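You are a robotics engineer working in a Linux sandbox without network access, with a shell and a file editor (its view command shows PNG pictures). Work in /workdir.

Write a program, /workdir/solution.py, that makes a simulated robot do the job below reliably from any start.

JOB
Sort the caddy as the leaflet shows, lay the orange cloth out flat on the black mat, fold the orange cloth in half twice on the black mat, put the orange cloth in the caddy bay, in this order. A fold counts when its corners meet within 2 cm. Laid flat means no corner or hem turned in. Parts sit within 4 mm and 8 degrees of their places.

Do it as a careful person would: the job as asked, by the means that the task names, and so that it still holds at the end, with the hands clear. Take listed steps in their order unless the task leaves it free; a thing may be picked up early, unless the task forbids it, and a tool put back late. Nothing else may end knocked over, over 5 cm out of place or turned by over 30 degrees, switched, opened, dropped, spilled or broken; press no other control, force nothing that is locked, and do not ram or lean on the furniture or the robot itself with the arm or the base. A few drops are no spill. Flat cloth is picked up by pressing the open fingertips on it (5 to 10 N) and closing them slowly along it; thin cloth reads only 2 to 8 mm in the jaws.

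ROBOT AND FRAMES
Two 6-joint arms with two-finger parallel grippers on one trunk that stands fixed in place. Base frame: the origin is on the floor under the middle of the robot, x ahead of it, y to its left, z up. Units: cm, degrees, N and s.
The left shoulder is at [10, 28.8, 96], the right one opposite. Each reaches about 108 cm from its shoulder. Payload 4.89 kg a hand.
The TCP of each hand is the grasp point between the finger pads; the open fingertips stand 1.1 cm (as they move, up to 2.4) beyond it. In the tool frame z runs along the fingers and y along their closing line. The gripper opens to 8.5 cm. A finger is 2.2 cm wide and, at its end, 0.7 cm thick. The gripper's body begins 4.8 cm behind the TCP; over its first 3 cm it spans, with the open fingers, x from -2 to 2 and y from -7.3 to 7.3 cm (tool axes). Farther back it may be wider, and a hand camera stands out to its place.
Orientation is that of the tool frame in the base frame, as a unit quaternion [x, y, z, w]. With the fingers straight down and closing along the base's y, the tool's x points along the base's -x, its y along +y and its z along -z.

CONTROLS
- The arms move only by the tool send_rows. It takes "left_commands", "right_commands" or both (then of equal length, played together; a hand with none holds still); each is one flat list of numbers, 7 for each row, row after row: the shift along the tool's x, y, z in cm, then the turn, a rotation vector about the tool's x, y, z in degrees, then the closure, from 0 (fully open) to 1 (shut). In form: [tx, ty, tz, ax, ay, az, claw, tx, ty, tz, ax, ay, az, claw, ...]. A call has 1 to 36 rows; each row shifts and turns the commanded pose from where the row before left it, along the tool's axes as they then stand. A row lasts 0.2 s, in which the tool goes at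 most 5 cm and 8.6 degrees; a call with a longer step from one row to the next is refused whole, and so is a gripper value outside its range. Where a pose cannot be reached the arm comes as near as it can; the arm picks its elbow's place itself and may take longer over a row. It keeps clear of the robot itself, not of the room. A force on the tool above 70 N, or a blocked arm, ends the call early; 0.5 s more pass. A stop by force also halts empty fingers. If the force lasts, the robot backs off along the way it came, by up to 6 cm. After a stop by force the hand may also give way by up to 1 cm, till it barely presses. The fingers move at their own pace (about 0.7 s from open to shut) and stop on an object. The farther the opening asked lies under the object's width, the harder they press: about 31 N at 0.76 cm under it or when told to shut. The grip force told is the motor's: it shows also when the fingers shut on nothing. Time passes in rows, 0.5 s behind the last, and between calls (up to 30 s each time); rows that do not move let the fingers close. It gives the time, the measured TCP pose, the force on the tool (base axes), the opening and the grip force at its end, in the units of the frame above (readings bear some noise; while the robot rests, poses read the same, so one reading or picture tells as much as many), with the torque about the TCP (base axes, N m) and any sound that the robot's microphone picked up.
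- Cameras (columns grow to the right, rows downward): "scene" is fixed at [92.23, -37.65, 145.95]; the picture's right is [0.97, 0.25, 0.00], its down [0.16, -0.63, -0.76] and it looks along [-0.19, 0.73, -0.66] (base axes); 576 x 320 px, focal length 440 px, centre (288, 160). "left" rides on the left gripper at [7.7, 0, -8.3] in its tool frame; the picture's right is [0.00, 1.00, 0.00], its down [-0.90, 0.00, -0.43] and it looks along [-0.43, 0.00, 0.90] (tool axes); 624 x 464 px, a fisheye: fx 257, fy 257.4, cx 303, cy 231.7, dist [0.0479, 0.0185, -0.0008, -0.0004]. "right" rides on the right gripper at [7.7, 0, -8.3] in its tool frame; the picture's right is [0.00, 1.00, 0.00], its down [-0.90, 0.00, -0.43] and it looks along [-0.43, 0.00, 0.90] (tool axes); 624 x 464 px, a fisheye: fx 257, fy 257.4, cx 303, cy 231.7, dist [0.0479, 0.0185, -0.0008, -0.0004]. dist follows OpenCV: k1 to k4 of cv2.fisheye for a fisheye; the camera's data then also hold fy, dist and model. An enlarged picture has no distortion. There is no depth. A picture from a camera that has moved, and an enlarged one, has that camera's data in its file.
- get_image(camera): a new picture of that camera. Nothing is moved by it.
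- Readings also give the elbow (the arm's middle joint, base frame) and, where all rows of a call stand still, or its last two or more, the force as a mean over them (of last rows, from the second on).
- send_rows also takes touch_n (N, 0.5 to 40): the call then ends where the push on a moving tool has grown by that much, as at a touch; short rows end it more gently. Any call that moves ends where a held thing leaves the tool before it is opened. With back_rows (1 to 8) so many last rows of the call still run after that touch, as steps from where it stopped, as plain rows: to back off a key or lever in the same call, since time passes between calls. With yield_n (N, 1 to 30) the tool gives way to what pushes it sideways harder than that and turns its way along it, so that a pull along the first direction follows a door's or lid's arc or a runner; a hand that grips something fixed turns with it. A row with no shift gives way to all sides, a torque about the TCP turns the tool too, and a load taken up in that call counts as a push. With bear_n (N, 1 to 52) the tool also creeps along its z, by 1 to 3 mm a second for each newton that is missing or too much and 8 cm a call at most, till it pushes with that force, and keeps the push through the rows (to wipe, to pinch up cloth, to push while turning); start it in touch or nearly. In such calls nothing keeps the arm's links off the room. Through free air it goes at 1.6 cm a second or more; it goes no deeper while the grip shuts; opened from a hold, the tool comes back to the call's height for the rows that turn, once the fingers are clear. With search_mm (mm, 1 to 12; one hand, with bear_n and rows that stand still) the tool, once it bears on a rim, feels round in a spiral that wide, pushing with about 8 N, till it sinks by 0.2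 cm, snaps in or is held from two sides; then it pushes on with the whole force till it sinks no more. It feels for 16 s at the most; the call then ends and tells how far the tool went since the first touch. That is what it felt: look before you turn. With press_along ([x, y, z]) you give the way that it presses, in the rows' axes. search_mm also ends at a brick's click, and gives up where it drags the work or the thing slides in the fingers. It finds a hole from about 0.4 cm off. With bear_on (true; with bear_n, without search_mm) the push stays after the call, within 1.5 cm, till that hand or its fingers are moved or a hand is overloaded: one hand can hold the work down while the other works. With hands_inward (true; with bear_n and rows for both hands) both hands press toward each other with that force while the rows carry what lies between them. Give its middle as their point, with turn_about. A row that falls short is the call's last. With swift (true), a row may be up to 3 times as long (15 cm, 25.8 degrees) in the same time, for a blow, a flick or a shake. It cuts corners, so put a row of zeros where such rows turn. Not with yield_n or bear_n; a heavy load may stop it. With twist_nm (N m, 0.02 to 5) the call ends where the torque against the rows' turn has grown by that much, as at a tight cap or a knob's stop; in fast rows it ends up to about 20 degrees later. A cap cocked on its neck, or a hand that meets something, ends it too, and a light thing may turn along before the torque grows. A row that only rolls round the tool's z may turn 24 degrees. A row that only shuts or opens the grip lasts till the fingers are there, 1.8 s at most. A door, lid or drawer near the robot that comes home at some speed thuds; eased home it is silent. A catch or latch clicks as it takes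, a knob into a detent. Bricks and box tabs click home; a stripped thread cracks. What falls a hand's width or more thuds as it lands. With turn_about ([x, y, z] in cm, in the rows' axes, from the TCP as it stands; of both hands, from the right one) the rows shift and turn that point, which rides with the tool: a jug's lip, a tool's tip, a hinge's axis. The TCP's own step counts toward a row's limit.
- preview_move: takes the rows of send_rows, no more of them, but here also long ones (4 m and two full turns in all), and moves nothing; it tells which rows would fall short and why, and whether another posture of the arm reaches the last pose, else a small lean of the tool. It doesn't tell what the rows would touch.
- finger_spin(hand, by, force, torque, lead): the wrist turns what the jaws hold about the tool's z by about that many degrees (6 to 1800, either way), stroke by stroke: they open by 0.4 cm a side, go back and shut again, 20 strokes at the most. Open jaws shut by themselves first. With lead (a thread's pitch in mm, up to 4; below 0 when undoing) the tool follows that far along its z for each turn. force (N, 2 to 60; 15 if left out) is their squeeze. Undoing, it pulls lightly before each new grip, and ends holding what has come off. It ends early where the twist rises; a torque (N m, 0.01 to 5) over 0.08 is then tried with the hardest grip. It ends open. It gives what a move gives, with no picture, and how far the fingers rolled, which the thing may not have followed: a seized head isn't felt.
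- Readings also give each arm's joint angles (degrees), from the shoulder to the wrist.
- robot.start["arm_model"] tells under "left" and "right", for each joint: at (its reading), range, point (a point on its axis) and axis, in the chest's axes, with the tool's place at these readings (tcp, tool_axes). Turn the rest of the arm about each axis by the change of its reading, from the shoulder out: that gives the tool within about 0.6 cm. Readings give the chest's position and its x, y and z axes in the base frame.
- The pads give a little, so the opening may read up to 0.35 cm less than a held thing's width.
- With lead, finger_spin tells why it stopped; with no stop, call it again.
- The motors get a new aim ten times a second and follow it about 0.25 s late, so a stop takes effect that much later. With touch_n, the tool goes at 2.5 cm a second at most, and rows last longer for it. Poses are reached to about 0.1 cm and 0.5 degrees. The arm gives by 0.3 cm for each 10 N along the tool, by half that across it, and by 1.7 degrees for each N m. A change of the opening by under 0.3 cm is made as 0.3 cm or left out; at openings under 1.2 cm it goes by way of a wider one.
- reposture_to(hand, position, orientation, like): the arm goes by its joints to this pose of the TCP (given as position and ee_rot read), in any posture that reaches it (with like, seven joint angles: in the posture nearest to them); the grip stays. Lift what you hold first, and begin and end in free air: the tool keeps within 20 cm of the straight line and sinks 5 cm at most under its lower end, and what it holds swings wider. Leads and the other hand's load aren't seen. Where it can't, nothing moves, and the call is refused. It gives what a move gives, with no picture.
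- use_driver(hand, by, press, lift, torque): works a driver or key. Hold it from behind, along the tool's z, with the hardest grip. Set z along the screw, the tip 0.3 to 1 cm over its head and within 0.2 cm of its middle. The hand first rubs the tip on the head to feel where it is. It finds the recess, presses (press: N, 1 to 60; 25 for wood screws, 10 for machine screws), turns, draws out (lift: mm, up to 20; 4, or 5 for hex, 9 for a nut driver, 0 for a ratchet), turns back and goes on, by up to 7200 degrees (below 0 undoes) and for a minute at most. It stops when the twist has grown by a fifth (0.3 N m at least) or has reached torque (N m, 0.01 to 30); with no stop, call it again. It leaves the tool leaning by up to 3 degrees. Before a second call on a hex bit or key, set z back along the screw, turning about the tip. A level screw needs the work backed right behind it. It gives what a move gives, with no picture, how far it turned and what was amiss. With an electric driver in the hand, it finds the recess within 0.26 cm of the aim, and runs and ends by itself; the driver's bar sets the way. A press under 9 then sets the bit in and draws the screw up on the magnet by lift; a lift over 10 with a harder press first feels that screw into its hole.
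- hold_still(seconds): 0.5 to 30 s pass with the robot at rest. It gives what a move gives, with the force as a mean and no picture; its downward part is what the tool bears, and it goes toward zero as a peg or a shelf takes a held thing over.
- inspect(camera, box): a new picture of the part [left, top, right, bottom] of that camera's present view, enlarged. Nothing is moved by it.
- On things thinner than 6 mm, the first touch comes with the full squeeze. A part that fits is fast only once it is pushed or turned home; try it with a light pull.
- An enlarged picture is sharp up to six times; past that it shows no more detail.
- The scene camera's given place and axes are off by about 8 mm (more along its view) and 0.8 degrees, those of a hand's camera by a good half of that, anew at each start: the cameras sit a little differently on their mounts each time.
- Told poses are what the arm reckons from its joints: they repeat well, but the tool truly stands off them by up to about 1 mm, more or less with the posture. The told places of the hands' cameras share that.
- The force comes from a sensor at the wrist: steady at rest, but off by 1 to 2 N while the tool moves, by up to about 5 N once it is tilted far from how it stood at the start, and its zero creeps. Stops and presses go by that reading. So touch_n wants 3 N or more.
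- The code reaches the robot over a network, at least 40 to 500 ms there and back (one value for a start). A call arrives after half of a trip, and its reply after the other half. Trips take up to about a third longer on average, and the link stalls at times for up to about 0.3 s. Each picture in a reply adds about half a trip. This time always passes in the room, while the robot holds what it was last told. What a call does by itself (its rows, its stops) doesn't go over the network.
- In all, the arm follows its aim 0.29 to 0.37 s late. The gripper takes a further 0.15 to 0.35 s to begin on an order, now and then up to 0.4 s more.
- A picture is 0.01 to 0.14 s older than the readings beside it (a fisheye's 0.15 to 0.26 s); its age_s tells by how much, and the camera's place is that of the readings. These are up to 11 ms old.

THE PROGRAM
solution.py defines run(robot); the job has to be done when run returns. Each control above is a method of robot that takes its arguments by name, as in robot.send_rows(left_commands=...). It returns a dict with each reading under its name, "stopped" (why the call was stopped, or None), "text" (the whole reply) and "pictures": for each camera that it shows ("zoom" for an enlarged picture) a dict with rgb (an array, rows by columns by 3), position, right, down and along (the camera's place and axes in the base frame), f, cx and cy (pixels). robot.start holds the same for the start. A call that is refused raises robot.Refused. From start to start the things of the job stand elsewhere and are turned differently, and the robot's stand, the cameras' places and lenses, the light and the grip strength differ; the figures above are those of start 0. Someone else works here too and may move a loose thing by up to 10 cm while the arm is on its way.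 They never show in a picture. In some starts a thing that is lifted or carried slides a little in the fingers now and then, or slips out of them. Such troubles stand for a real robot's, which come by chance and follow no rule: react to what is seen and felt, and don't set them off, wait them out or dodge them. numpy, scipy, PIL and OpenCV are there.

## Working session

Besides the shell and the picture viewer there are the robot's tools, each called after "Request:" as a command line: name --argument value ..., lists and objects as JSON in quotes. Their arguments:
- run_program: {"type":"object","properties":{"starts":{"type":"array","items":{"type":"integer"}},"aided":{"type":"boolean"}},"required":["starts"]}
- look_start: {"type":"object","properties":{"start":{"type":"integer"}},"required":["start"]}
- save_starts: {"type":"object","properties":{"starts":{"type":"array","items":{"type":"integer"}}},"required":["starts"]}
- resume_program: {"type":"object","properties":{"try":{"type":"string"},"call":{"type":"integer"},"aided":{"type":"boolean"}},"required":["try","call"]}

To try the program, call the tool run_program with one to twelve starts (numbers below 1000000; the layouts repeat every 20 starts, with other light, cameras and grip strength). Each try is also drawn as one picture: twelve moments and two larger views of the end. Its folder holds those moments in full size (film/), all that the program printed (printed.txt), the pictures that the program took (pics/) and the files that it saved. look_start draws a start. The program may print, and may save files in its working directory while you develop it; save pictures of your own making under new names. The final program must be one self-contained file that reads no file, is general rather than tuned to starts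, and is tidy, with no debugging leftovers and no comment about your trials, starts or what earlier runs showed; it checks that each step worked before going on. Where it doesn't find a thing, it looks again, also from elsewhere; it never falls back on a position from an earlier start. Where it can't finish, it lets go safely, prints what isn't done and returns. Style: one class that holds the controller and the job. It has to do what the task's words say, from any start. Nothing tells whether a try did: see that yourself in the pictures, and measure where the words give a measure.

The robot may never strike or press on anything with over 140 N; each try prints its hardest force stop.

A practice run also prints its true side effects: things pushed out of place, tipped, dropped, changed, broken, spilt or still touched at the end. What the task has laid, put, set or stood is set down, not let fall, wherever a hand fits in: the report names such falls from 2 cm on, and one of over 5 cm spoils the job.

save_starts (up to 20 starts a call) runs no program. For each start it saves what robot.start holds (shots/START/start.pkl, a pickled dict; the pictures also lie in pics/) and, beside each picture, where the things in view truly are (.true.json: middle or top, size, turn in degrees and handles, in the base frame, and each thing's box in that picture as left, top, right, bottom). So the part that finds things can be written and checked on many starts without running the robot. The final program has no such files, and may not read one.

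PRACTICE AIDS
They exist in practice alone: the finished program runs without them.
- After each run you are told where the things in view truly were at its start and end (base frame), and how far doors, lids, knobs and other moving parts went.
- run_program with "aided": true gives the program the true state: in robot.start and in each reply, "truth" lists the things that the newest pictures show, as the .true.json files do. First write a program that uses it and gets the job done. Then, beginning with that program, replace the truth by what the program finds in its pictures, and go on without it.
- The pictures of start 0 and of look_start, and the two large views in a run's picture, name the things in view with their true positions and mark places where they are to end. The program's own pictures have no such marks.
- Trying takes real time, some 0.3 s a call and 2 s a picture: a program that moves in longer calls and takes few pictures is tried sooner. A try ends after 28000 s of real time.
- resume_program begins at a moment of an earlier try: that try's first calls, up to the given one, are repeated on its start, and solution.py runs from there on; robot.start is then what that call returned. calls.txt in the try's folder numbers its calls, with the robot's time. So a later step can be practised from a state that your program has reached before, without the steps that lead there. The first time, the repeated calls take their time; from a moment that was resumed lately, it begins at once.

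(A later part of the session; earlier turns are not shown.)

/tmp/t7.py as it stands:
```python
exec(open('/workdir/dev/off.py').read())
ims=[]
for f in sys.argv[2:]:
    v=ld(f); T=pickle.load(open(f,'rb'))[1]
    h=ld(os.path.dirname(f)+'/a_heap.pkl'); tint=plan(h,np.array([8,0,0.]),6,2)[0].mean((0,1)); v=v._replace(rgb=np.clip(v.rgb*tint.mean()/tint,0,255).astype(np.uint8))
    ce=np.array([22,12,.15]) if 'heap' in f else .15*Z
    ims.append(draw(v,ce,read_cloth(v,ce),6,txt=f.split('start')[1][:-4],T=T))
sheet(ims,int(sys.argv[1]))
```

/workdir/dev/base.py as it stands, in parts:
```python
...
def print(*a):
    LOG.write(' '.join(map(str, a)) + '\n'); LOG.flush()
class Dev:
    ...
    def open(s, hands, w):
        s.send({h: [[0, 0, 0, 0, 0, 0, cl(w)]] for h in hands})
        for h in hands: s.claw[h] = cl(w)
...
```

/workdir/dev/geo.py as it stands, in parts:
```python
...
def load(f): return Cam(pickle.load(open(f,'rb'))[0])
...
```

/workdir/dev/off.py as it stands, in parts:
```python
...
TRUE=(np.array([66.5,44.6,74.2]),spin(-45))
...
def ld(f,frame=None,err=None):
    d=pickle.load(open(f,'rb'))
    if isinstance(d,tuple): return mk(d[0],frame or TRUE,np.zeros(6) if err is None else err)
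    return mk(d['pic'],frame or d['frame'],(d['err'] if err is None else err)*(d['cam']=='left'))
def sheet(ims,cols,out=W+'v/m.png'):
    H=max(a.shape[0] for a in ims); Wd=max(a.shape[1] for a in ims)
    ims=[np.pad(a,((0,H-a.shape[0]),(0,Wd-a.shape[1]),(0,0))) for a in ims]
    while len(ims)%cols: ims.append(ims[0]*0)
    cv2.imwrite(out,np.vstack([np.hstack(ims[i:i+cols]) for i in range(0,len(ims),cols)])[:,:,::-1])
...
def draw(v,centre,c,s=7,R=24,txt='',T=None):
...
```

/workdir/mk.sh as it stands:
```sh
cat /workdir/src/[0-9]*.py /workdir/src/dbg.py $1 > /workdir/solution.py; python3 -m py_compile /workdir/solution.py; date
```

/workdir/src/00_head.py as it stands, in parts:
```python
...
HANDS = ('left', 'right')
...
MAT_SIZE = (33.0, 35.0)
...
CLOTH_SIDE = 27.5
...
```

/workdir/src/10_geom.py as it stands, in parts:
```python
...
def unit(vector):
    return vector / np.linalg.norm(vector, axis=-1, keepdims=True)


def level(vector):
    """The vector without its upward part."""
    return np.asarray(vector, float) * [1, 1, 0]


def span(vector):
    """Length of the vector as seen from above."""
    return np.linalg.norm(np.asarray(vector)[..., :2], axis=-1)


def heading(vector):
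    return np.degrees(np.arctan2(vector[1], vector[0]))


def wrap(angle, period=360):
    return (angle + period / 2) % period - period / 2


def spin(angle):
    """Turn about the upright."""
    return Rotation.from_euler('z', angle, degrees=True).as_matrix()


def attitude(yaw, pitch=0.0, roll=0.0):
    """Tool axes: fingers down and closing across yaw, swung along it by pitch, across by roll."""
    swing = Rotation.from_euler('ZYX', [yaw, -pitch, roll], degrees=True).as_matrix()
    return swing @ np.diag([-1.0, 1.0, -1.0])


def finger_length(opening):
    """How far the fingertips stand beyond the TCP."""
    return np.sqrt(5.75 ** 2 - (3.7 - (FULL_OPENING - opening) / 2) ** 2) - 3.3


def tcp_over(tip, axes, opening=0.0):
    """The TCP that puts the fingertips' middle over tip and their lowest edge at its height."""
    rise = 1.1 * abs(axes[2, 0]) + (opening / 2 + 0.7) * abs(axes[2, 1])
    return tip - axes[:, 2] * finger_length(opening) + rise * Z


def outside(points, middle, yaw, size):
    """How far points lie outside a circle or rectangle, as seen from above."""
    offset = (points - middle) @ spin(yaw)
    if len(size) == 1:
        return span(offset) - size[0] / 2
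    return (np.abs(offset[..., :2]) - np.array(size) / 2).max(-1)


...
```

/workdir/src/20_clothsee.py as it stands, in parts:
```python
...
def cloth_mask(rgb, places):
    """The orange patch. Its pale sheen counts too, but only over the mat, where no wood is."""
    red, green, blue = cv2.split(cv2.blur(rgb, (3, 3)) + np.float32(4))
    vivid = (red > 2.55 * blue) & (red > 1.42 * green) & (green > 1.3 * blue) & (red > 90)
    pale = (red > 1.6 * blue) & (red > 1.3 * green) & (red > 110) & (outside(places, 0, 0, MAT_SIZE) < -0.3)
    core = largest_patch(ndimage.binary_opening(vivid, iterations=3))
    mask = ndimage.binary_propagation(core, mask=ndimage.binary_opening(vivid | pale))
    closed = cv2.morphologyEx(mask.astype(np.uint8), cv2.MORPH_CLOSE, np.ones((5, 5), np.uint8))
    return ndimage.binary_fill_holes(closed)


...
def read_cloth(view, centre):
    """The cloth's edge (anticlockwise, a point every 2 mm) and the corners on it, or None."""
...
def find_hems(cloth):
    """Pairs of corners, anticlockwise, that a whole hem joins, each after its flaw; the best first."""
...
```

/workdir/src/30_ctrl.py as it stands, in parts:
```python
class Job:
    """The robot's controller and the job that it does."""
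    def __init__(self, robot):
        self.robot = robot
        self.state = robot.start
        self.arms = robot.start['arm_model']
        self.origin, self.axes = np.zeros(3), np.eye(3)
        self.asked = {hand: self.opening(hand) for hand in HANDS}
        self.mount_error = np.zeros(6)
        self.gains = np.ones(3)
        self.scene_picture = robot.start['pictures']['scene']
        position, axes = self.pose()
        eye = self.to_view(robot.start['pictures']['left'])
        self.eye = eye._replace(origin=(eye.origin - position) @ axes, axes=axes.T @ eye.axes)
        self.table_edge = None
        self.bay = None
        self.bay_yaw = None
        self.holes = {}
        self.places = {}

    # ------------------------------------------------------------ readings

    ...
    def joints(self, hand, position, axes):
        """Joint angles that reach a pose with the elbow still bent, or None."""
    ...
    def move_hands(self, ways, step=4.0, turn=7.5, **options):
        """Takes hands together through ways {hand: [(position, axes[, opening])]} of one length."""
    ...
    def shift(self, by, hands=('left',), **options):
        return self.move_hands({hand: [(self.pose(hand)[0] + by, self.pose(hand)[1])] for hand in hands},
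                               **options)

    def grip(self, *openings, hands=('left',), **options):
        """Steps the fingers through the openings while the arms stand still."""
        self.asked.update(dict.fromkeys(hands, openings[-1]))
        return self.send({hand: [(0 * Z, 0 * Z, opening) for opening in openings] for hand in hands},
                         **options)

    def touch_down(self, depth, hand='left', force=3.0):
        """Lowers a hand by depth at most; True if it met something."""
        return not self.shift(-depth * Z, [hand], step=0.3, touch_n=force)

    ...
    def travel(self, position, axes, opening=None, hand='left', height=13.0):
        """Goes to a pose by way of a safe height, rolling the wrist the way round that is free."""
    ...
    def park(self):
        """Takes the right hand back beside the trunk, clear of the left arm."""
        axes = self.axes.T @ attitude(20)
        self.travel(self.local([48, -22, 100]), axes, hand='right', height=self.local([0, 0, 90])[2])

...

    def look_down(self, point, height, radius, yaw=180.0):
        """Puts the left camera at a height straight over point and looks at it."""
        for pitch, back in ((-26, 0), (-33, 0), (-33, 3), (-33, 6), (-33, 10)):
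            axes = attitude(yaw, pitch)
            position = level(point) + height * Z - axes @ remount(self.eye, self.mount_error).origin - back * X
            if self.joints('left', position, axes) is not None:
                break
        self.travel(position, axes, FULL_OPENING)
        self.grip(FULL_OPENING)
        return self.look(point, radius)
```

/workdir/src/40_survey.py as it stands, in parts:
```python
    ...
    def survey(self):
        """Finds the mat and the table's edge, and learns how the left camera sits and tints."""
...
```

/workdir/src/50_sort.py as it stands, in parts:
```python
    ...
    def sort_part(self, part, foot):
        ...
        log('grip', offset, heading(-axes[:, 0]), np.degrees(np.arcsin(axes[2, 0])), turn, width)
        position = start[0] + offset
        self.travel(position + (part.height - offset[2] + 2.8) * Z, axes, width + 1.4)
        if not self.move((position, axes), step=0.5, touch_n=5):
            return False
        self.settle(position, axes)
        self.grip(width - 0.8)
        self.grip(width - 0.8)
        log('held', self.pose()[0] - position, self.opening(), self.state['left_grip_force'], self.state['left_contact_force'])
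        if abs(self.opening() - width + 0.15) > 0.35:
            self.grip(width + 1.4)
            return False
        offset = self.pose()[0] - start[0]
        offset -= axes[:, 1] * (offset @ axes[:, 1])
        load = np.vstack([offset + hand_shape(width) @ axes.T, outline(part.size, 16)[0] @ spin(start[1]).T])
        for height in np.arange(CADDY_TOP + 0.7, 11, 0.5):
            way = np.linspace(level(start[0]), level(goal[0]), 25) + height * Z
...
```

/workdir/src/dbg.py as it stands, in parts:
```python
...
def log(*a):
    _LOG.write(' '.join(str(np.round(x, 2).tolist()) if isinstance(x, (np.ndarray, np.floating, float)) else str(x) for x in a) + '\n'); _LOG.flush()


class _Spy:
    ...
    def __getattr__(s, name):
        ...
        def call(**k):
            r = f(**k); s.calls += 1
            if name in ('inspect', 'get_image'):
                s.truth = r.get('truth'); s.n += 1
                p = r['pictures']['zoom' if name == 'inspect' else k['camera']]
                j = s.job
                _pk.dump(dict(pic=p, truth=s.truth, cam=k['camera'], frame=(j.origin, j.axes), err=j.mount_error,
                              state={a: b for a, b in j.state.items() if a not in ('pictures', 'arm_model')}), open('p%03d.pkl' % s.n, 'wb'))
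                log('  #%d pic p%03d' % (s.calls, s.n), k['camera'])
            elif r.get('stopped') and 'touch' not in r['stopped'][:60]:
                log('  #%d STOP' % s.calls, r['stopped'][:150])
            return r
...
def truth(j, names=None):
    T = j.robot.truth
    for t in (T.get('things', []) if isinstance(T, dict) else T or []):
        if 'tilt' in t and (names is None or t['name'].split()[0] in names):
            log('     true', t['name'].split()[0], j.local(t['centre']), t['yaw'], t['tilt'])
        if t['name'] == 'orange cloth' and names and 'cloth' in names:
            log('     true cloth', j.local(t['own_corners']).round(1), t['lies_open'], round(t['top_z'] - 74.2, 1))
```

View /workdir/v/m.png

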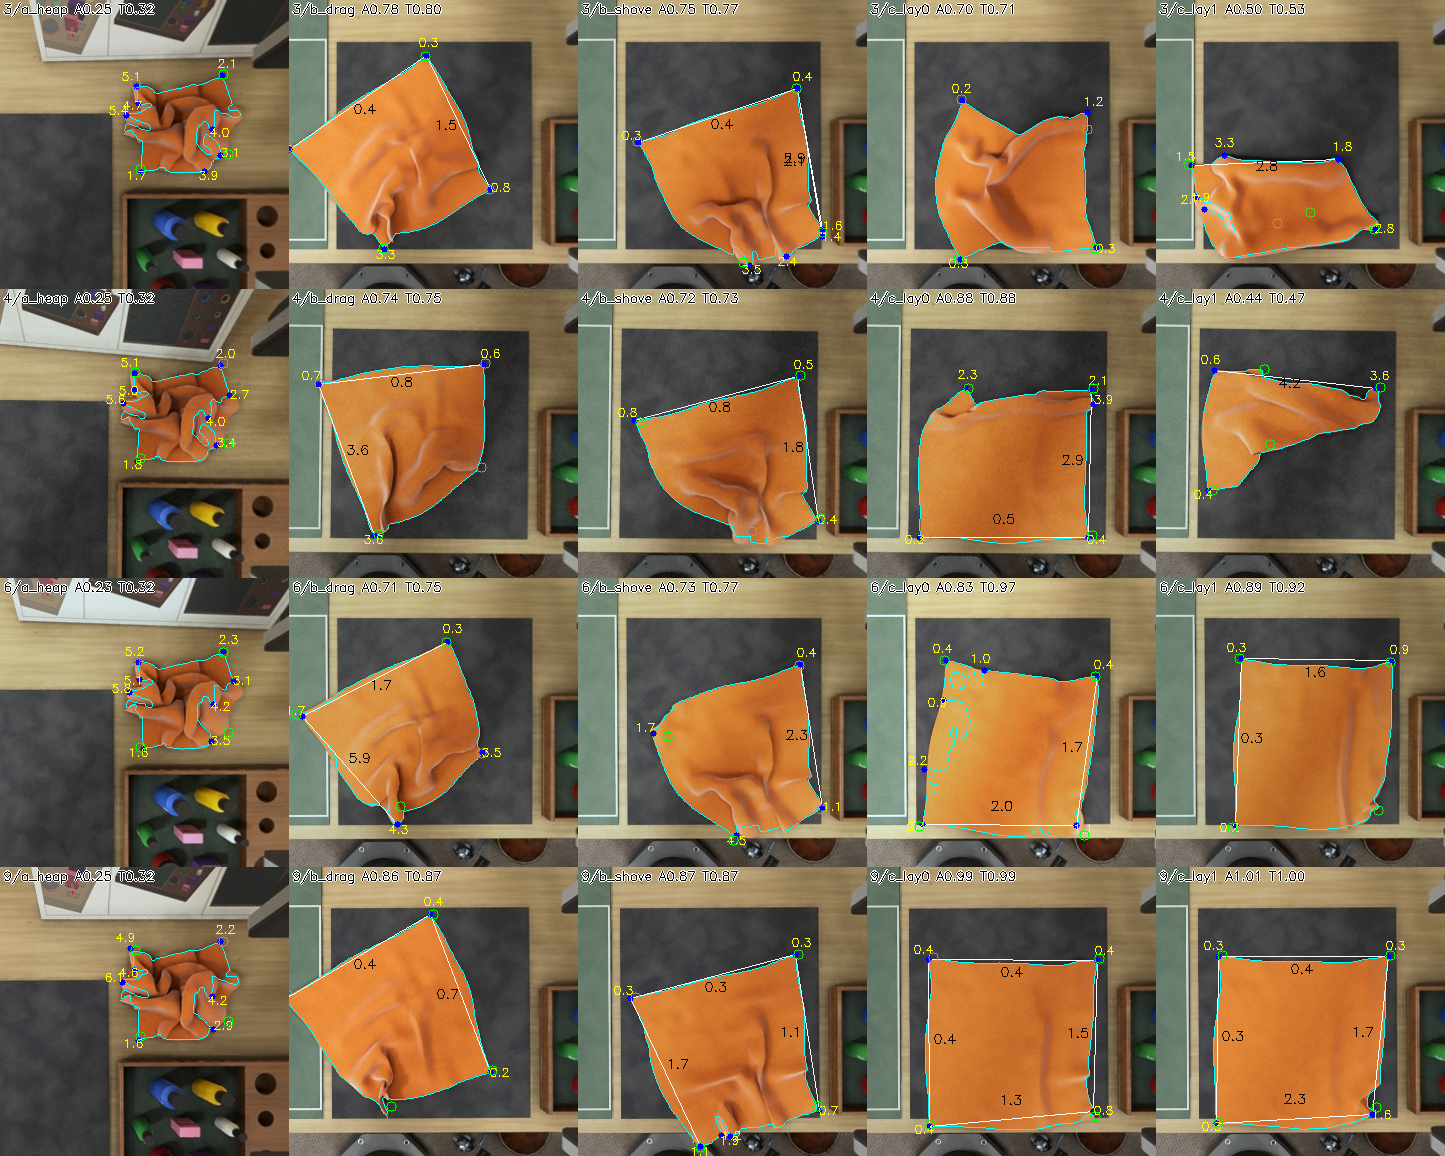

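```bash
cd /workdir && cat > /tmp/r1.py <<'EOF'
exec(open('/workdir/dev/off.py').read())
st=pickle.load(open(W+'shots/0/start.pkl','rb'))
class R: start=st
j=Job(R); j.origin,j.axes=TRUE
t=time.time()
for z in (0,14,29):
    print('z',z)
    for y in (-19,-17,-15,-13,-11,-9,-7,-5):
        row=[]
        for x in (-16,-11,-5,0,5,11,16):
            r='--'
            for p in range(0,50,2):
                a=attitude(90,p)
                if j.joints('right',tcp_over(np.array([x,y,z]),a,0),a) is not None: r='%2d'%p; break
            row.append(r)
        print('%4d'%y,' '.join(row))
print(time.time()-t)
EOF
python3 /tmp/r1.py
```

```text
z 0
 -19  0  0  0  0  0  0  0
 -17  6  2  0  0  0  0  0
 -15 10  6  2  0  0  0  0
 -13 14 10  6  4  2  0  0
 -11 20 14 10  8  6  4  4
  -9 24 20 16 12 10  8  8
  -7 30 24 20 18 14 14 12
  -5 38 32 26 22 20 18 18
z 14
 -19  6  2  0  0  0  0  0
 -17 10  6  2  0  0  0  0
 -15 14 10  6  4  2  0  0
 -13 18 14 10  8  6  4  4
 -11 22 18 14 12 10  8  8
  -9 28 22 18 16 14 12 12
  -7 32 28 24 20 18 16 16
  -5 38 34 28 26 24 22 20
z 29
 -19 16 12  8  6  4  2  2
 -17 20 16 12 10  8  6  6
 -15 24 20 16 14 12 10 10
 -13 28 24 20 16 16 14 14
 -11 32 28 24 20 18 18 16
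  -9 36 32 28 26 24 22 20
  -7 42 36 32 30 28 26 26
  -5 48 42 38 34 32 30 30
22.74968934059143
```

```bash
cd /workdir && cat > /tmp/r2.py <<'EOF'
import numpy as np
def trail(path,c,L):
    path=np.array(path,float); c=np.array(c,float); out=[]
    for a,b in zip(path,path[1:]):
        for p in np.linspace(a,b,30):
            d=np.linalg.norm(c-p)
            if d>L: c=p+(c-p)*L/d
        out.append((int(np.degrees(np.arctan2(*(c-p)[::-1]))),c.round().tolist()))
    return out
old=[(24,10.5),(20.5,10.5),(4.5,11.5),(-5.5,6.5),(-9.5,-2.5),(-7.5,-13)]
new=[(24,10.5),(20.5,10.5),(2,12.5),(-12,9),(-19,0),(-18,-9),(-10,-14.5),(0,-15.5),(11,-14)]
n2=[(24,10.5),(20.5,10.5),(2,13),(-10,11),(-15,4),(-14,-4),(-7,-10),(2,-13),(11,-15)]
for L in (14,17,20):
    print(L,trail(old,(28,16),L)); print(L,trail(new,(28,16),L)); print(L,trail(n2,(28,16),L))
EOF
python3 /tmp/r2.py
```

```text
14 [(36, [28.0, 16.0]), (8, [18.0, 14.0]), (18, [8.0, 11.0]), (41, [1.0, 7.0]), (70, [-3.0, 0.0])]
14 [(36, [28.0, 16.0]), (4, [16.0, 14.0]), (10, [2.0, 12.0]), (32, [-7.0, 8.0]), (60, [-11.0, 3.0]), (95, [-11.0, -1.0]), (130, [-9.0, -5.0]), (159, [-2.0, -9.0])]
14 [(36, [28.0, 16.0]), (3, [16.0, 14.0]), (6, [4.0, 13.0]), (27, [-3.0, 10.0]), (54, [-6.0, 7.0]), (88, [-7.0, 4.0]), (120, [-5.0, -1.0]), (141, [0.0, -6.0])]
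17 [(36, [28.0, 16.0]), (9, [21.0, 14.0]), (17, [11.0, 12.0]), (37, [4.0, 8.0]), (64, [-0.0, 2.0])]
17 [(36, [28.0, 16.0]), (6, [19.0, 14.0]), (10, [5.0, 12.0]), (30, [-4.0, 9.0]), (54, [-8.0, 5.0]), (85, [-9.0, 2.0]), (117, [-8.0, -0.0]), (147, [-3.0, -5.0])]
17 [(36, [28.0, 16.0]), (5, [19.0, 15.0]), (7, [7.0, 13.0]), (24, [0.0, 11.0]), (48, [-3.0, 9.0]), (77, [-3.0, 7.0]), (107, [-3.0, 3.0]), (130, [0.0, -2.0])]
20 [(36, [28.0, 16.0]), (10, [24.0, 15.0]), (17, [14.0, 12.0]), (35, [7.0, 9.0]), (59, [3.0, 4.0])]
20 [(36, [28.0, 16.0]), (7, [22.0, 15.0]), (10, [8.0, 13.0]), (27, [-1.0, 9.0]), (49, [-5.0, 6.0]), (76, [-5.0, 5.0]), (105, [-5.0, 4.0]), (134, [-3.0, 0.0])]
20 [(36, [28.0, 16.0]), (6, [22.0, 15.0]), (7, [10.0, 14.0]), (22, [3.0, 12.0]), (43, [1.0, 10.0]), (69, [0.0, 9.0]), (95, [-0.0, 7.0]), (118, [1.0, 3.0])]
```

```bash
cd /workdir && python3 - <<'EOF'
import re
p='src/20_clothsee.py'; s=open(p).read()
s=s.replace("""    vivid = (red > 2.55 * blue) & (red > 1.42 * green) & (green > 1.3 * blue) & (red > 90)
    pale = (red > 1.6 * blue) & (red > 1.3 * green) & (red > 110) & (outside(places, 0, 0, MAT_SIZE) < -0.3)
""","""    vivid = (red > 2.5 * blue) & (red > 1.15 * green) & (green > 1.5 * blue) & (red > 90)
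    pale = (red > 1.5 * blue) & (red > 1.12 * green) & (red > 110) & (outside(places, 0, 0, MAT_SIZE) < -0.3)
""")
open(p,'w').write(s)
p='src/30_ctrl.py'; s=open(p).read()
s=s.replace("""    def look_down(self, point, height, radius, yaw=180.0):
        \"\"\"Puts the left camera at a height straight over point and looks at it.\"\"\"
        for pitch, back in ((-26, 0), (-33, 0), (-33, 3), (-33, 6), (-33, 10)):""","""    def look_down(self, point, height, radius, yaw=180.0, pitch=-26):
        \"\"\"Puts the left camera at a height straight over point and looks at it.\"\"\"
        for pitch, back in ((pitch, 0), (-18, 0), (-26, 0), (-33, 0), (-33, 3), (-33, 6), (-33, 10)):""")
s=s.replace("        self.places = {}\n","        self.places = {}\n        self.cloth_place = None\n")
open(p,'w').write(s)
EOF
cat > src/60_cloth.py <<'EOF'

    # ------------------------------------------------------------ handling cloth

    def see_cloth(self):
        """The cloth as it looks from straight above."""
        guesses = [self.cloth_place, 0 * Z, 25 * X + 12 * Y, -25 * X, 45 * X]
        for point in (guess for guess in guesses if guess is not None):
            for _ in range(3):
                view = self.look_down(point, 42, 24, pitch=-8)
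                cloth = read_cloth(view, point + 0.15 * Z)
                if cloth is None:
                    break
                truth(self, ['cloth'])
                log('     cloth area', cloth.area / CLOTH_SIDE ** 2, cloth.middle, 'corners', *['%s:%.1f' % (c.place[:2].round(1).tolist(), c.flaw) for c in cloth.corners], 't', self.state['time_s'])
                self.cloth_place = level(cloth.middle)
                if np.abs(cloth.edge - point).max() < 21:
                    return cloth
                point = self.cloth_place
        raise RuntimeError('the orange cloth was not found')

    def reach_over(self, hand, tip, yaw, opening=0.0):
        """The most upright pose, swung along yaw, that has the fingertips at tip, or None."""
        for pitch in (0, 4, 8, 12, 16, 20, 25, 30, 35) if hand == 'right' else (0, 10, -10, 20, -20):
            axes = attitude(yaw, pitch)
            position = tcp_over(tip, axes, opening)
            if self.joints(hand, position, axes) is not None:
                return position, axes
        return None

    def set_on(self, spots, opening):
        """Sets the open fingertips on the spots {hand: (place, yaw)}."""
        for hand, (place, yaw) in spots.items():
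            pose = self.reach_over(hand, level(place) + 1.6 * Z, yaw, opening)
            if pose is None:
                raise RuntimeError('the cloth is out of reach')
            self.travel(*pose, opening, hand)
        for hand in spots:
            self.touch_down(2.8, hand)

    def pinch(self, spots, width=4.4):
        """Pinches the cloth up at the spots; True if each hand then holds some."""
        self.set_on(spots, width)
        self.grip(*[width] * 4, hands=spots, bear_n=7)
        self.grip(*np.arange(width - 0.7, 1.5, -0.7), 0, 0, hands=spots, bear_n=7)
        self.grip(0, 0, hands=spots)
        log('  pinch', *[(h, self.pose(h)[0].round(1).tolist(), int(np.degrees(np.arccos(-self.pose(h)[1][2, 2]))), self.opening(h)) for h in spots])
        return all(self.opening(hand) > 0.1 for hand in spots)

    def carry(self, ways, step=2.0):
        """Takes the shut fingertips through the ways {hand: [(tip, yaw)]}."""
        poses = {hand: [self.reach_over(hand, *stop) for stop in way] for hand, way in ways.items()}
        if any(pose is None for way in poses.values() for pose in way):
            raise RuntimeError('the cloth cannot be carried there')
        return self.move_hands(poses, step=step)

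    def let_go(self, hands, opening=3.5):
        self.grip(opening, hands=hands)
        self.shift(9 * Z, hands, step=1.5)
        if 'right' in hands:
            self.park()

    def draw_out(self, cloth, corner):
        """Draws the cloth by a corner in a wide curve over the mat, so that it spreads behind."""
        tip, yaw = level(corner.place + 3.7 * corner.inward), wrap(heading(corner.inward) - 55) + 55
        if self.pinch({'left': (tip, yaw)}):
            way, tail = [(tip + 1.8 * Z, yaw)], level(cloth.middle)
            for stop in SWIRLS[self.variant % 2]:
                stop = np.array([*stop, 0])
                for point in np.linspace(tip, stop, 20):
                    tail = point + unit(tail - point) * min(span(tail - point), 14)
                tip = stop
                way.append((stop + 1.8 * Z, max(yaw, heading(tail - tip))))
            way.append((way[-1][0] - Z, way[-1][1]))
            self.carry({'left': way})
        self.let_go(['left'])

    def hem_spots(self, a, b):
        """Where the hands take the hem from corner a to corner b, or None if they cannot."""
        near, far = sorted((a, b), key=lambda corner: corner.place[1])
        inward = np.cross(Z, unit(b.place - a.place))
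        spots = {}
        for hand, corner in (('right', near), ('left', far)):
            across = max((spin(turn) @ corner.inward for turn in (-45, 45)), key=lambda way: way @ inward)
            along = np.sqrt(2) * corner.inward - across
            spots[hand] = corner.place + 2.85 * across + 1.5 * along, wrap(heading(along) - 90, 180) + 90
        if abs(inward[0]) < 0.7 or any(self.reach_over(hand, *spot) is None for hand, spot in spots.items()):
            return None
        return spots

    def hang_and_lay(self, spots, way, width=4.4):
        """Lifts a hem till the cloth hangs, then lays it down across the mat, moving along way."""
        if not self.pinch(spots, width):
            return self.let_go(HANDS)
        end = (CLOTH_SIDE / 2 - 5.05) * way
        rows = {'right': -14.0 * Y, 'left': (-14.0 + CLOTH_SIDE - 3.1) * Y}

        def follow(*stops, step=2.0):
            return self.carry({hand: [(end + row - back * way + height * Z, 90) for back, height in stops]
                               for hand, row in rows.items()}, step)

        self.shift(5 * Z, HANDS, step=1.5)
        follow((9, 21), (25.5, 29), step=2.5)
        log('  hung', self.opening('right'), self.opening('left'), self.state['left_contact_force'], self.state['right_contact_force'])
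        follow((25.5, 25.3), (22, 23.3), (17, 19.8), (12, 14.8), (5, 6.8), (1.5, 2.8), (1.5, 1))
        for hand in HANDS:
            self.touch_down(1.8, hand)
        self.grip(0, 0, 0, hands=HANDS, bear_n=4)
        poses = {hand: self.pose(hand) for hand in HANDS}
        stops = [(opening, opening / 2 + 1.5 * opening / width) for opening in np.linspace(1.4, width, 6)]
        stops += [(width, width / 2 + 2)] * 3
        self.move_hands({hand: [(position + out * way + (finger_length(opening) - finger_length(0)) * Z, axes, opening)
                                for opening, out in stops] for hand, (position, axes) in poses.items()}, bear_n=4)
        self.let_go(HANDS, width)

SWIRLS = ([(2,12.5),(-12,9),(-19,0),(-18,-9),(-10,-14.5),(0,-15.5),(6,-15.5)], [(2,13),(-10,11),(-15,4),(-14,-4),(-7,-10),(2,-13),(11,-15)])
EOF
cat > /tmp/run2.py <<'EOF'


def run(robot):
    spy = _Spy(robot); j = Job(spy); spy.job = j
    j.variant = int(abs(robot.start['left_position'][0]) * 100)
    try:
        j.survey(); log('variant', j.variant % 2)
        j.cloth_place = np.array([26, 14, 0.])
        cloth = j.see_cloth()
        j.draw_out(cloth, min(cloth.corners, key=lambda c: c.flaw + span(c.place) / 10))
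        for _ in range(3):
            cloth = j.see_cloth()
            for flaw, a, b in find_hems(cloth):
                spots = j.hem_spots(a, b)
                log('hem', flaw, a.place, b.place, spots is not None)
                if spots:
                    j.hang_and_lay(spots, X * np.sign(b.place[1] - a.place[1]))
                    break
            else:
                return
        cloth = j.see_cloth()
    except Exception:
        log(_tb.format_exc())
EOF
cat > /tmp/t8.py <<'EOF'
# t8.py cols scale runprefix [skip]: cloth pictures of the tries, one row a try
exec(open('/workdir/dev/off.py').read())
import re
cols=int(sys.argv[1]); s=float(sys.argv[2]); skip=int(sys.argv[3]); ims=[]
for d in sys.argv[4:]:
    L=open(d+'/log.txt').read().split('\n'); row=[]; last=None
    for l in L:
        m=re.search(r'pic (p\d+)',l)
        if m: last=m.group(1)
        if 'cloth area' in l: row.append(last)
    row=row[skip:][:cols] if skip>=0 else row[-cols:]
    for p in row:
        f=d+'/'+p+'.pkl'; D=pickle.load(open(f,'rb')); v=ld(f)
        g=D.get('gains',np.ones(3)); v=v._replace(rgb=np.clip(v.rgb*g,0,255).astype(np.uint8))
        ce=level(v.origin)+.15*Z
        ims.append(draw(v,ce,read_cloth(v,ce),s,R=21,txt=d.split('start')[1]+' '+p,T=D['truth']))
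    ims+=[np.zeros((5,5,3),np.uint8)]*(-len(ims)%cols if row else cols)
sheet(ims,cols)
EOF
sed -i "s/err=j.mount_error,/err=j.mount_error, gains=j.gains,/" src/dbg.py
sh mk.sh /tmp/run2.py; python3 /tmp/t7.py 5 runs/022_start{3,4,6,9}/{a_heap,b_drag,b_shove,c_lay0,c_lay1}.pkl 2>&1 | tail -3
```

```text
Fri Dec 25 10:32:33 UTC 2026
```

Request:
run_program --starts '[0,1,2,3,4,5,6,7,8,9]' --aided true

```text
start 0: the program ran to its end; ended at 86 s after 41 calls; force stops 0; side effects: none; picture: runs/025_start0/film.png
truly, at the start (base frame, cm): blue guitar polish bottle middle [83.8, 27.0, 79.1], turned -45.0 degrees; yellow fretboard oil bottle middle [88.5, 22.3, 78.6], turned -45.0 degrees; green string cleaner bottle middle [77.4, 25.3, 78.1], turned -45.0 degrees; white nut lubricant bottle middle [86.8, 15.9, 77.6], turned -45.0 degrees; red wax pot middle [75.7, 18.9, 76.5], turned -45.0 degrees; purple coarse fret eraser middle [80.4, 14.2, 76.7], turned -45.0 degrees; pink fine fret eraser middle [82.1, 20.6, 76.7], turned -45.0 degrees; orange cloth middle [96.6, 35.7, 75.6], its own corners [[96.6, 45.8, 74.1], [87.1, 35.0, 74.1], [99.2, 26.5, 74.1], [108.1, 36.4, 74.2]], 32% lying open; black mat top [66.5, 44.6, 74.2], turned -45.0 degrees; caddy bay top [82.1, 20.6, 74.7], turned -45.0 degrees
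truly, at the end (base frame, cm): blue guitar polish bottle middle [83.8, 27.0, 79.1], turned -45.0 degrees; yellow fretboard oil bottle middle [88.5, 22.3, 78.6], turned -45.0 degrees; green string cleaner bottle middle [77.4, 25.3, 78.1], turned -45.0 degrees; white nut lubricant bottle middle [86.8, 15.9, 77.6], turned -45.0 degrees; red wax pot middle [75.7, 18.9, 76.5], turned -45.0 degrees; purple coarse fret eraser middle [80.4, 14.2, 76.7], turned -45.0 degrees; pink fine fret eraser middle [82.1, 20.6, 76.7], turned -45.0 degrees; orange cloth middle [63.5, 35.6, 75.1], its own corners [[53.3, 40.7, 74.3], [61.9, 22.9, 74.1], [76.8, 36.2, 74.3], [66.4, 52.7, 74.4]], 64% lying open; black mat top [66.5, 44.6, 74.2], turned -45.0 degrees; caddy bay top [82.1, 20.6, 74.7], turned -45.0 degrees

start 1: the program ran to its end; ended at 82 s after 41 calls; force stops 0; side effects: none; picture: runs/025_start1/film.png
truly, at the start (base frame, cm): blue guitar polish bottle middle [83.8, 27.0, 79.1], turned -45.0 degrees; yellow fretboard oil bottle middle [88.5, 22.3, 78.6], turned -45.0 degrees; green string cleaner bottle middle [77.4, 25.2, 78.1], turned -45.0 degrees; white nut lubricant bottle middle [86.8, 15.9, 77.6], turned -45.0 degrees; red wax pot middle [75.7, 18.9, 76.5], turned -45.0 degrees; purple coarse fret eraser middle [80.4, 14.2, 76.7], turned -45.0 degrees; pink fine fret eraser middle [82.1, 20.6, 76.7], turned -45.0 degrees; orange cloth middle [96.6, 35.7, 75.6], its own corners [[96.6, 45.8, 74.1], [87.1, 35.0, 74.1], [99.2, 26.5, 74.1], [108.1, 36.4, 74.2]], 32% lying open; black mat top [66.5, 44.6, 74.2], turned -45.0 degrees; caddy bay top [82.1, 20.6, 74.7], turned -45.0 degrees; blue t-shirt middle [32.9, 81.8, 77.1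], its own corners (two of the hem, then the upper outer ends) [[25.4, 80.7, 74.4], [29.5, 80.1, 74.4], [39.2, 78.3, 74.3], [22.3, 84.5, 74.3]], the middle of its top edge [43.8, 88.8, 75.6], 18% lying open
truly, at the end (base frame, cm): blue guitar polish bottle middle [83.8, 27.0, 79.1], turned -45.0 degrees; yellow fretboard oil bottle middle [88.5, 22.3, 78.6], turned -45.0 degrees; green string cleaner bottle middle [77.4, 25.2, 78.1], turned -45.0 degrees; white nut lubricant bottle middle [86.8, 15.9, 77.6], turned -45.0 degrees; red wax pot middle [75.7, 18.9, 76.5], turned -45.0 degrees; purple coarse fret eraser middle [80.4, 14.2, 76.7], turned -45.0 degrees; pink fine fret eraser middle [82.1, 20.6, 76.7], turned -45.0 degrees; orange cloth middle [64.4, 36.8, 74.9], its own corners [[54.8, 42.4, 74.3], [65.3, 22.8, 74.8], [78.2, 31.0, 74.1], [66.8, 54.9, 74.4]], 73% lying open; black mat top [66.5, 44.6, 74.2], turned -45.0 degrees; caddy bay top [82.1, 20.6, 74.7], turned -45.0 degrees

start 2: the program ran to its end; ended at 252 s after 95 calls; force stops 0; side effects: none; picture: runs/025_start2/film.png
truly, at the start (base frame, cm): blue guitar polish bottle middle [83.8, 27.0, 79.1], turned -45.0 degrees; yellow fretboard oil bottle middle [88.5, 22.3, 78.6], turned -45.0 degrees; green string cleaner bottle middle [77.4, 25.2, 78.1], turned -45.0 degrees; white nut lubricant bottle middle [86.8, 15.9, 77.6], turned -45.0 degrees; red wax pot middle [75.7, 18.9, 76.5], turned -45.0 degrees; purple coarse fret eraser middle [80.4, 14.2, 76.7], turned -45.0 degrees; pink fine fret eraser middle [82.1, 20.6, 76.7], turned -45.0 degrees; orange cloth middle [96.6, 35.7, 75.6], its own corners [[96.6, 45.8, 74.1], [87.1, 35.0, 74.1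], [99.2, 26.5, 74.1], [108.1, 36.4, 74.2]], 32% lying open; black mat top [66.5, 44.6, 74.2], turned -45.0 degrees; caddy bay top [82.1, 20.6, 74.7], turned -45.0 degrees; blue t-shirt middle [32.9, 81.8, 77.1], its own corners (two of the hem, then the upper outer ends) [[25.4, 80.7, 74.4], [29.5, 80.1, 74.4], [39.2, 78.3, 74.3], [22.3, 84.5, 74.3]], the middle of its top edge [43.8, 88.8, 75.6], 18% lying open; care kit caddy middle [86.3, 16.3, 75.3], turned -45.0 degrees
truly, at the end (base frame, cm): blue guitar polish bottle middle [83.8, 27.0, 79.1], turned -45.0 degrees; yellow fretboard oil bottle middle [88.5, 22.3, 78.6], turned -45.0 degrees; green string cleaner bottle middle [77.4, 25.2, 78.1], turned -45.0 degrees; white nut lubricant bottle middle [86.8, 15.9, 77.6], turned -45.0 degrees; red wax pot middle [75.7, 18.9, 76.5], turned -45.0 degrees; purple coarse fret eraser middle [80.4, 14.2, 76.7], turned -45.0 degrees; pink fine fret eraser middle [82.1, 20.6, 76.7], turned -45.0 degrees; orange cloth middle [65.9, 44.7, 74.5], its own corners [[45.7, 47.0, 74.6], [63.6, 26.0, 74.3], [84.0, 44.2, 74.3], [68.6, 63.0, 74.3]], 97% lying open; black mat top [66.5, 44.6, 74.2], turned -45.0 degrees; caddy bay top [82.1, 20.6, 74.7], turned -45.0 degrees

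start 3: the program ran to its end; ended at 92 s after 41 calls; force stops 0; side effects: none; picture: runs/025_start3/film.png
truly, at the start (base frame, cm): blue guitar polish bottle middle [83.8, 27.0, 79.1], turned -45.0 degrees; yellow fretboard oil bottle middle [88.5, 22.3, 78.6], turned -45.0 degrees; green string cleaner bottle middle [77.4, 25.2, 78.1], turned -45.0 degrees; white nut lubricant bottle middle [86.8, 15.9, 77.6], turned -45.0 degrees; red wax pot middle [75.7, 18.9, 76.5], turned -45.0 degrees; purple coarse fret eraser middle [80.4, 14.2, 76.7], turned -45.0 degrees; pink fine fret eraser middle [82.1, 20.6, 76.7], turned -45.0 degrees; orange cloth middle [96.6, 35.7, 75.6], its own corners [[96.6, 45.8, 74.1], [87.1, 35.0, 74.1], [99.2, 26.5, 74.1], [108.1, 36.4, 74.2]], 32% lying open; black mat top [66.5, 44.6, 74.2], turned -45.0 degrees; caddy bay top [82.1, 20.6, 74.7], turned -45.0 degrees; care kit caddy middle [86.3, 16.3, 75.3], turned -45.0 degrees
truly, at the end (base frame, cm): blue guitar polish bottle middle [83.8, 27.0, 79.1], turned -45.0 degrees; yellow fretboard oil bottle middle [88.5, 22.3, 78.6], turned -45.0 degrees; green string cleaner bottle middle [77.4, 25.2, 78.1], turned -45.0 degrees; white nut lubricant bottle middle [86.8, 15.9, 77.6], turned -45.0 degrees; red wax pot middle [75.7, 18.9, 76.5], turned -45.0 degrees; purple coarse fret eraser middle [80.4, 14.2, 76.7], turned -45.0 degrees; pink fine fret eraser middle [82.1, 20.6, 76.7], turned -45.0 degrees; orange cloth middle [64.2, 35.7, 75.1], its own corners [[54.7, 42.1, 74.3], [63.1, 23.2, 76.5], [77.5, 35.2, 74.3], [68.1, 52.6, 74.4]], 64% lying open; black mat top [66.5, 44.6, 74.2], turned -45.0 degrees; caddy bay top [82.1, 20.6,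 74.7], turned -45.0 degrees

start 4: the program ran to its end; ended at 93 s after 37 calls; force stops 0; side effects: none; picture: runs/025_start4/film.png
truly, at the start (base frame, cm): blue guitar polish bottle middle [83.8, 27.0, 79.1], turned -45.0 degrees; yellow fretboard oil bottle middle [88.5, 22.3, 78.6], turned -45.0 degrees; green string cleaner bottle middle [77.4, 25.3, 78.1], turned -45.0 degrees; white nut lubricant bottle middle [86.8, 15.9, 77.6], turned -45.0 degrees; red wax pot middle [75.7, 18.9, 76.5], turned -45.0 degrees; purple coarse fret eraser middle [80.4, 14.2, 76.7], turned -45.0 degrees; pink fine fret eraser middle [82.1, 20.6, 76.7], turned -45.0 degrees; orange cloth middle [96.6, 35.7, 75.6], its own corners [[96.6, 45.8, 74.1], [87.1, 35.0, 74.1], [99.2, 26.5, 74.1], [108.1, 36.4, 74.2]], 32% lying open; black mat top [66.5, 44.6, 74.2], turned -45.0 degrees; caddy bay top [82.1, 20.6, 74.7], turned -45.0 degrees; blue t-shirt middle [32.8, 81.8, 77.1], its own corners (two of the hem, then the upper outer ends) [[25.4, 80.7, 74.4], [29.5, 80.1, 74.4], [39.2, 78.4, 74.3], [22.3, 84.5, 74.3]], the middle of its top edge [43.8, 88.8, 75.6], 18% lying open
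truly, at the end (base frame, cm): blue guitar polish bottle middle [83.8, 27.0, 79.1], turned -45.0 degrees; yellow fretboard oil bottle middle [88.5, 22.3, 78.6], turned -45.0 degrees; green string cleaner bottle middle [77.4, 25.3, 78.1], turned -45.0 degrees; white nut lubricant bottle middle [86.8, 15.9, 77.6], turned -45.0 degrees; red wax pot middle [75.7, 18.9, 76.5], turned -45.0 degrees; purple coarse fret eraser middle [80.4, 14.2, 76.7], turned -45.0 degrees; pink fine fret eraser middle [82.1, 20.6, 76.7], turned -45.0 degrees; orange cloth middle [96.4, 36.2, 75.4], its own corners [[97.3, 47.7, 74.1], [86.0, 36.5, 74.1], [98.4, 26.1, 74.1], [108.2, 36.6, 74.2]], 38% lying open; black mat top [66.5, 44.6, 74.2], turned -45.0 degrees; caddy bay top [82.1, 20.6, 74.7], turned -45.0 degrees; leaflet middle [100.9, 60.1, 87.3], turned -49.0 degrees; care kit caddy middle [86.3, 16.4, 75.3], turned -45.0 degrees

start 5: the program ran to its end; ended at 98 s after 41 calls; force stops 0; side effects: none; picture: runs/025_start5/film.png
truly, at the start (base frame, cm): blue guitar polish bottle middle [83.8, 27.0, 79.1], turned -45.0 degrees; yellow fretboard oil bottle middle [88.5, 22.3, 78.6], turned -45.0 degrees; green string cleaner bottle middle [77.4, 25.2, 78.1], turned -45.0 degrees; white nut lubricant bottle middle [86.8, 15.9, 77.6], turned -45.0 degrees; red wax pot middle [75.7, 18.9, 76.5], turned -45.0 degrees; purple coarse fret eraser middle [80.4, 14.2, 76.7], turned -45.0 degrees; pink fine fret eraser middle [82.1, 20.6, 76.7], turned -45.0 degrees; orange cloth middle [96.6, 35.7, 75.6], its own corners [[96.6, 45.8, 74.1], [87.1, 35.0, 74.1], [99.2, 26.5, 74.1], [108.1, 36.4, 74.2]], 32% lying open; black mat top [66.5, 44.6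, 74.2], turned -45.0 degrees; caddy bay top [82.1, 20.6, 74.7], turned -45.0 degrees; blue t-shirt middle [32.9, 81.8, 77.1], its own corners (two of the hem, then the upper outer ends) [[25.4, 80.7, 74.4], [29.5, 80.1, 74.4], [39.2, 78.3, 74.3], [22.3, 84.5, 74.3]], the middle of its top edge [43.8, 88.8, 75.6], 18% lying open
truly, at the end (base frame, cm): blue guitar polish bottle middle [83.8, 27.0, 79.1], turned -45.0 degrees; yellow fretboard oil bottle middle [88.5, 22.3, 78.6], turned -45.0 degrees; green string cleaner bottle middle [77.4, 25.2, 78.1], turned -45.0 degrees; white nut lubricant bottle middle [86.8, 15.9, 77.6], turned -45.0 degrees; red wax pot middle [75.7, 18.9, 76.5], turned -45.0 degrees; purple coarse fret eraser middle [80.4, 14.2, 76.7], turned -45.0 degrees; pink fine fret eraser middle [82.1, 20.6, 76.7], turned -45.0 degrees; orange cloth middle [63.6, 36.9, 74.8], its own corners [[53.7, 42.4, 74.3], [62.2, 22.5, 74.3], [79.5, 32.3, 74.1], [64.9, 55.1, 74.4]], 75% lying open; black mat top [66.5, 44.6, 74.2], turned -45.0 degrees; caddy bay top [82.1, 20.6, 74.7], turned -45.0 degrees

start 6: the program ran to its end; ended at 123 s after 56 calls; force stops 0; side effects: none; picture: runs/025_start6/film.png
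truly, at the start (base frame, cm): blue guitar polish bottle middle [83.8, 27.0, 79.1], turned -45.0 degrees; yellow fretboard oil bottle middle [88.5, 22.3, 78.6], turned -45.0 degrees; green string cleaner bottle middle [77.4, 25.2, 78.1], turned -45.0 degrees; white nut lubricant bottle middle [86.8, 15.9, 77.6], turned -45.0 degrees; red wax pot middle [75.7, 18.9, 76.5], turned -45.0 degrees; purple coarse fret eraser middle [80.4, 14.2, 76.7], turned -45.0 degrees; pink fine fret eraser middle [82.1, 20.6, 76.7], turned -45.0 degrees; orange cloth middle [96.6, 35.7, 75.6], its own corners [[96.6, 45.8, 74.1], [87.1, 35.0, 74.1], [99.2, 26.5, 74.1], [108.1, 36.4, 74.2]], 32% lying open; black mat top [66.5, 44.6, 74.2], turned -45.0 degrees; caddy bay top [82.1, 20.6, 74.7], turned -45.0 degrees; care kit caddy middle [86.3, 16.3, 75.3], turned -45.0 degrees; blue t-shirt middle [32.9, 81.8, 77.1], its own corners (two of the hem, then the upper outer ends) [[25.4, 80.7, 74.4], [29.5, 80.1, 74.4], [39.2, 78.3, 74.3], [22.3, 84.5, 74.3]], the middle of its top edge [43.8, 88.8, 75.6], 18% lying open
truly, at the end (base frame, cm): blue guitar polish bottle middle [83.8, 27.0, 79.1], turned -45.0 degrees; yellow fretboard oil bottle middle [88.5, 22.3, 78.6], turned -45.0 degrees; green string cleaner bottle middle [77.4, 25.2, 78.1], turned -45.0 degrees; white nut lubricant bottle middle [86.8, 15.9, 77.6], turned -45.0 degrees; red wax pot middle [75.7, 18.9, 76.5], turned -45.0 degrees; purple coarse fret eraser middle [80.4, 14.2, 76.7], turned -45.0 degrees; pink fine fret eraser middle [82.1, 20.6, 76.7], turned -45.0 degrees; orange cloth middle [60.7, 41.7, 74.8], its own corners [[42.9, 41.0, 74.2], [64.1, 29.3, 74.3], [74.2, 44.3, 74.3], [63.1, 58.7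, 74.8]], 72% lying open; black mat top [66.5, 44.6, 74.2], turned -45.0 degrees; caddy bay top [82.1, 20.6, 74.7], turned -45.0 degrees

start 7: the program ran to its end; ended at 245 s after 102 calls; force stops 0; side effects: none; picture: runs/025_start7/film.png
truly, at the start (base frame, cm): blue guitar polish bottle middle [83.8, 27.0, 79.1], turned -45.0 degrees; yellow fretboard oil bottle middle [88.5, 22.3, 78.6], turned -45.0 degrees; green string cleaner bottle middle [77.4, 25.2, 78.1], turned -45.0 degrees; white nut lubricant bottle middle [86.8, 15.9, 77.6], turned -45.0 degrees; red wax pot middle [75.7, 18.9, 76.5], turned -45.0 degrees; purple coarse fret eraser middle [80.4, 14.2, 76.7], turned -45.0 degrees; pink fine fret eraser middle [82.1, 20.6, 76.7], turned -45.0 degrees; orange cloth middle [96.6, 35.7, 75.6], its own corners [[96.6, 45.8, 74.1], [87.1, 35.0, 74.1], [99.2, 26.5, 74.1], [108.1, 36.4, 74.2]], 32% lying open; black mat top [66.5, 44.6, 74.2], turned -45.0 degrees; caddy bay top [82.1, 20.6, 74.7], turned -45.0 degrees
truly, at the end (base frame, cm): blue guitar polish bottle middle [83.8, 27.0, 79.1], turned -45.0 degrees; yellow fretboard oil bottle middle [88.5, 22.3, 78.6], turned -45.0 degrees; green string cleaner bottle middle [77.4, 25.2, 78.1], turned -45.0 degrees; white nut lubricant bottle middle [86.8, 15.9, 77.6], turned -45.0 degrees; red wax pot middle [75.7, 18.9, 76.5], turned -45.0 degrees; purple coarse fret eraser middle [80.4, 14.2, 76.7], turned -45.0 degrees; pink fine fret eraser middle [82.1, 20.6, 76.7], turned -45.0 degrees; orange cloth middle [64.6, 44.7, 74.4], its own corners [[45.0, 43.9, 74.4], [63.9, 25.7, 74.3], [83.4, 45.0, 74.3], [64.7, 63.5, 74.3]], 98% lying open; black mat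 top [66.5, 44.6, 74.2], turned -45.0 degrees; caddy bay top [82.1, 20.6, 74.7], turned -45.0 degrees

start 8: the program ran to its end; ended at 98 s after 41 calls; force stops 0; side effects: none; picture: runs/025_start8/film.png
truly, at the start (base frame, cm): blue guitar polish bottle middle [83.8, 27.0, 79.1], turned -45.0 degrees; yellow fretboard oil bottle middle [88.5, 22.3, 78.6], turned -45.0 degrees; green string cleaner bottle middle [77.4, 25.2, 78.1], turned -45.0 degrees; white nut lubricant bottle middle [86.8, 15.9, 77.6], turned -45.0 degrees; red wax pot middle [75.7, 18.9, 76.5], turned -45.0 degrees; purple coarse fret eraser middle [80.4, 14.2, 76.7], turned -45.0 degrees; pink fine fret eraser middle [82.1, 20.6, 76.7], turned -45.0 degrees; orange cloth middle [96.6, 35.7, 75.6], its own corners [[96.6, 45.8, 74.1], [87.1, 35.0, 74.1], [99.2, 26.5, 74.1], [108.1, 36.4, 74.2]], 32% lying open; black mat top [66.5, 44.6, 74.2], turned -45.0 degrees; caddy bay top [82.1, 20.6, 74.7], turned -45.0 degrees
truly, at the end (base frame, cm): blue guitar polish bottle middle [83.8, 27.0, 79.1], turned -45.0 degrees; yellow fretboard oil bottle middle [88.5, 22.3, 78.6], turned -45.0 degrees; green string cleaner bottle middle [77.4, 25.2, 78.1], turned -45.0 degrees; white nut lubricant bottle middle [86.8, 15.9, 77.6], turned -45.0 degrees; red wax pot middle [75.7, 18.9, 76.5], turned -45.0 degrees; purple coarse fret eraser middle [80.4, 14.2, 76.7], turned -45.0 degrees; pink fine fret eraser middle [82.1, 20.6, 76.7], turned -45.0 degrees; orange cloth middle [63.6, 35.6, 75.1], its own corners [[54.4, 41.2, 74.3], [64.4, 22.3, 74.3], [76.0, 37.5, 74.3], [68.2, 51.8, 74.4]], 60% lying open; black mat top [66.5, 44.6, 74.2], turned -45.0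 degrees; caddy bay top [82.1, 20.6, 74.7], turned -45.0 degrees

start 9: the program ran to its end; ended at 272 s after 104 calls; force stops 0; side effects: none; picture: runs/025_start9/film.png
truly, at the start (base frame, cm): blue guitar polish bottle middle [83.8, 27.0, 79.1], turned -45.0 degrees; yellow fretboard oil bottle middle [88.5, 22.3, 78.6], turned -45.0 degrees; green string cleaner bottle middle [77.4, 25.2, 78.1], turned -45.0 degrees; white nut lubricant bottle middle [86.8, 15.9, 77.6], turned -45.0 degrees; red wax pot middle [75.7, 18.9, 76.5], turned -45.0 degrees; purple coarse fret eraser middle [80.4, 14.2, 76.7], turned -45.0 degrees; pink fine fret eraser middle [82.1, 20.6, 76.7], turned -45.0 degrees; orange cloth middle [96.6, 35.7, 75.6], its own corners [[96.6, 45.8, 74.1], [87.1, 35.0, 74.1], [99.2, 26.5, 74.1], [108.1, 36.4, 74.2]], 32% lying open; black mat top [66.5, 44.6, 74.2], turned -45.0 degrees; caddy bay top [82.1, 20.6, 74.7], turned -45.0 degrees
truly, at the end (base frame, cm): blue guitar polish bottle middle [83.8, 27.0, 79.1], turned -45.0 degrees; yellow fretboard oil bottle middle [88.5, 22.3, 78.6], turned -45.0 degrees; green string cleaner bottle middle [77.4, 25.2, 78.1], turned -45.0 degrees; white nut lubricant bottle middle [86.8, 15.9, 77.6], turned -45.0 degrees; red wax pot middle [75.7, 18.9, 76.5], turned -45.0 degrees; purple coarse fret eraser middle [80.4, 14.2, 76.7], turned -45.0 degrees; pink fine fret eraser middle [82.1, 20.6, 76.7], turned -45.0 degrees; orange cloth middle [64.7, 44.3, 74.5], its own corners [[44.7, 46.0, 74.3], [63.2, 25.7, 74.3], [83.1, 44.9, 74.3], [67.9, 61.8, 74.3]], 93% lying open; black mat top [66.5, 44.6, 74.2], turned -45.0 degrees; caddy bay top [82.1, 20.6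, 74.7], turned -45.0 degrees
```

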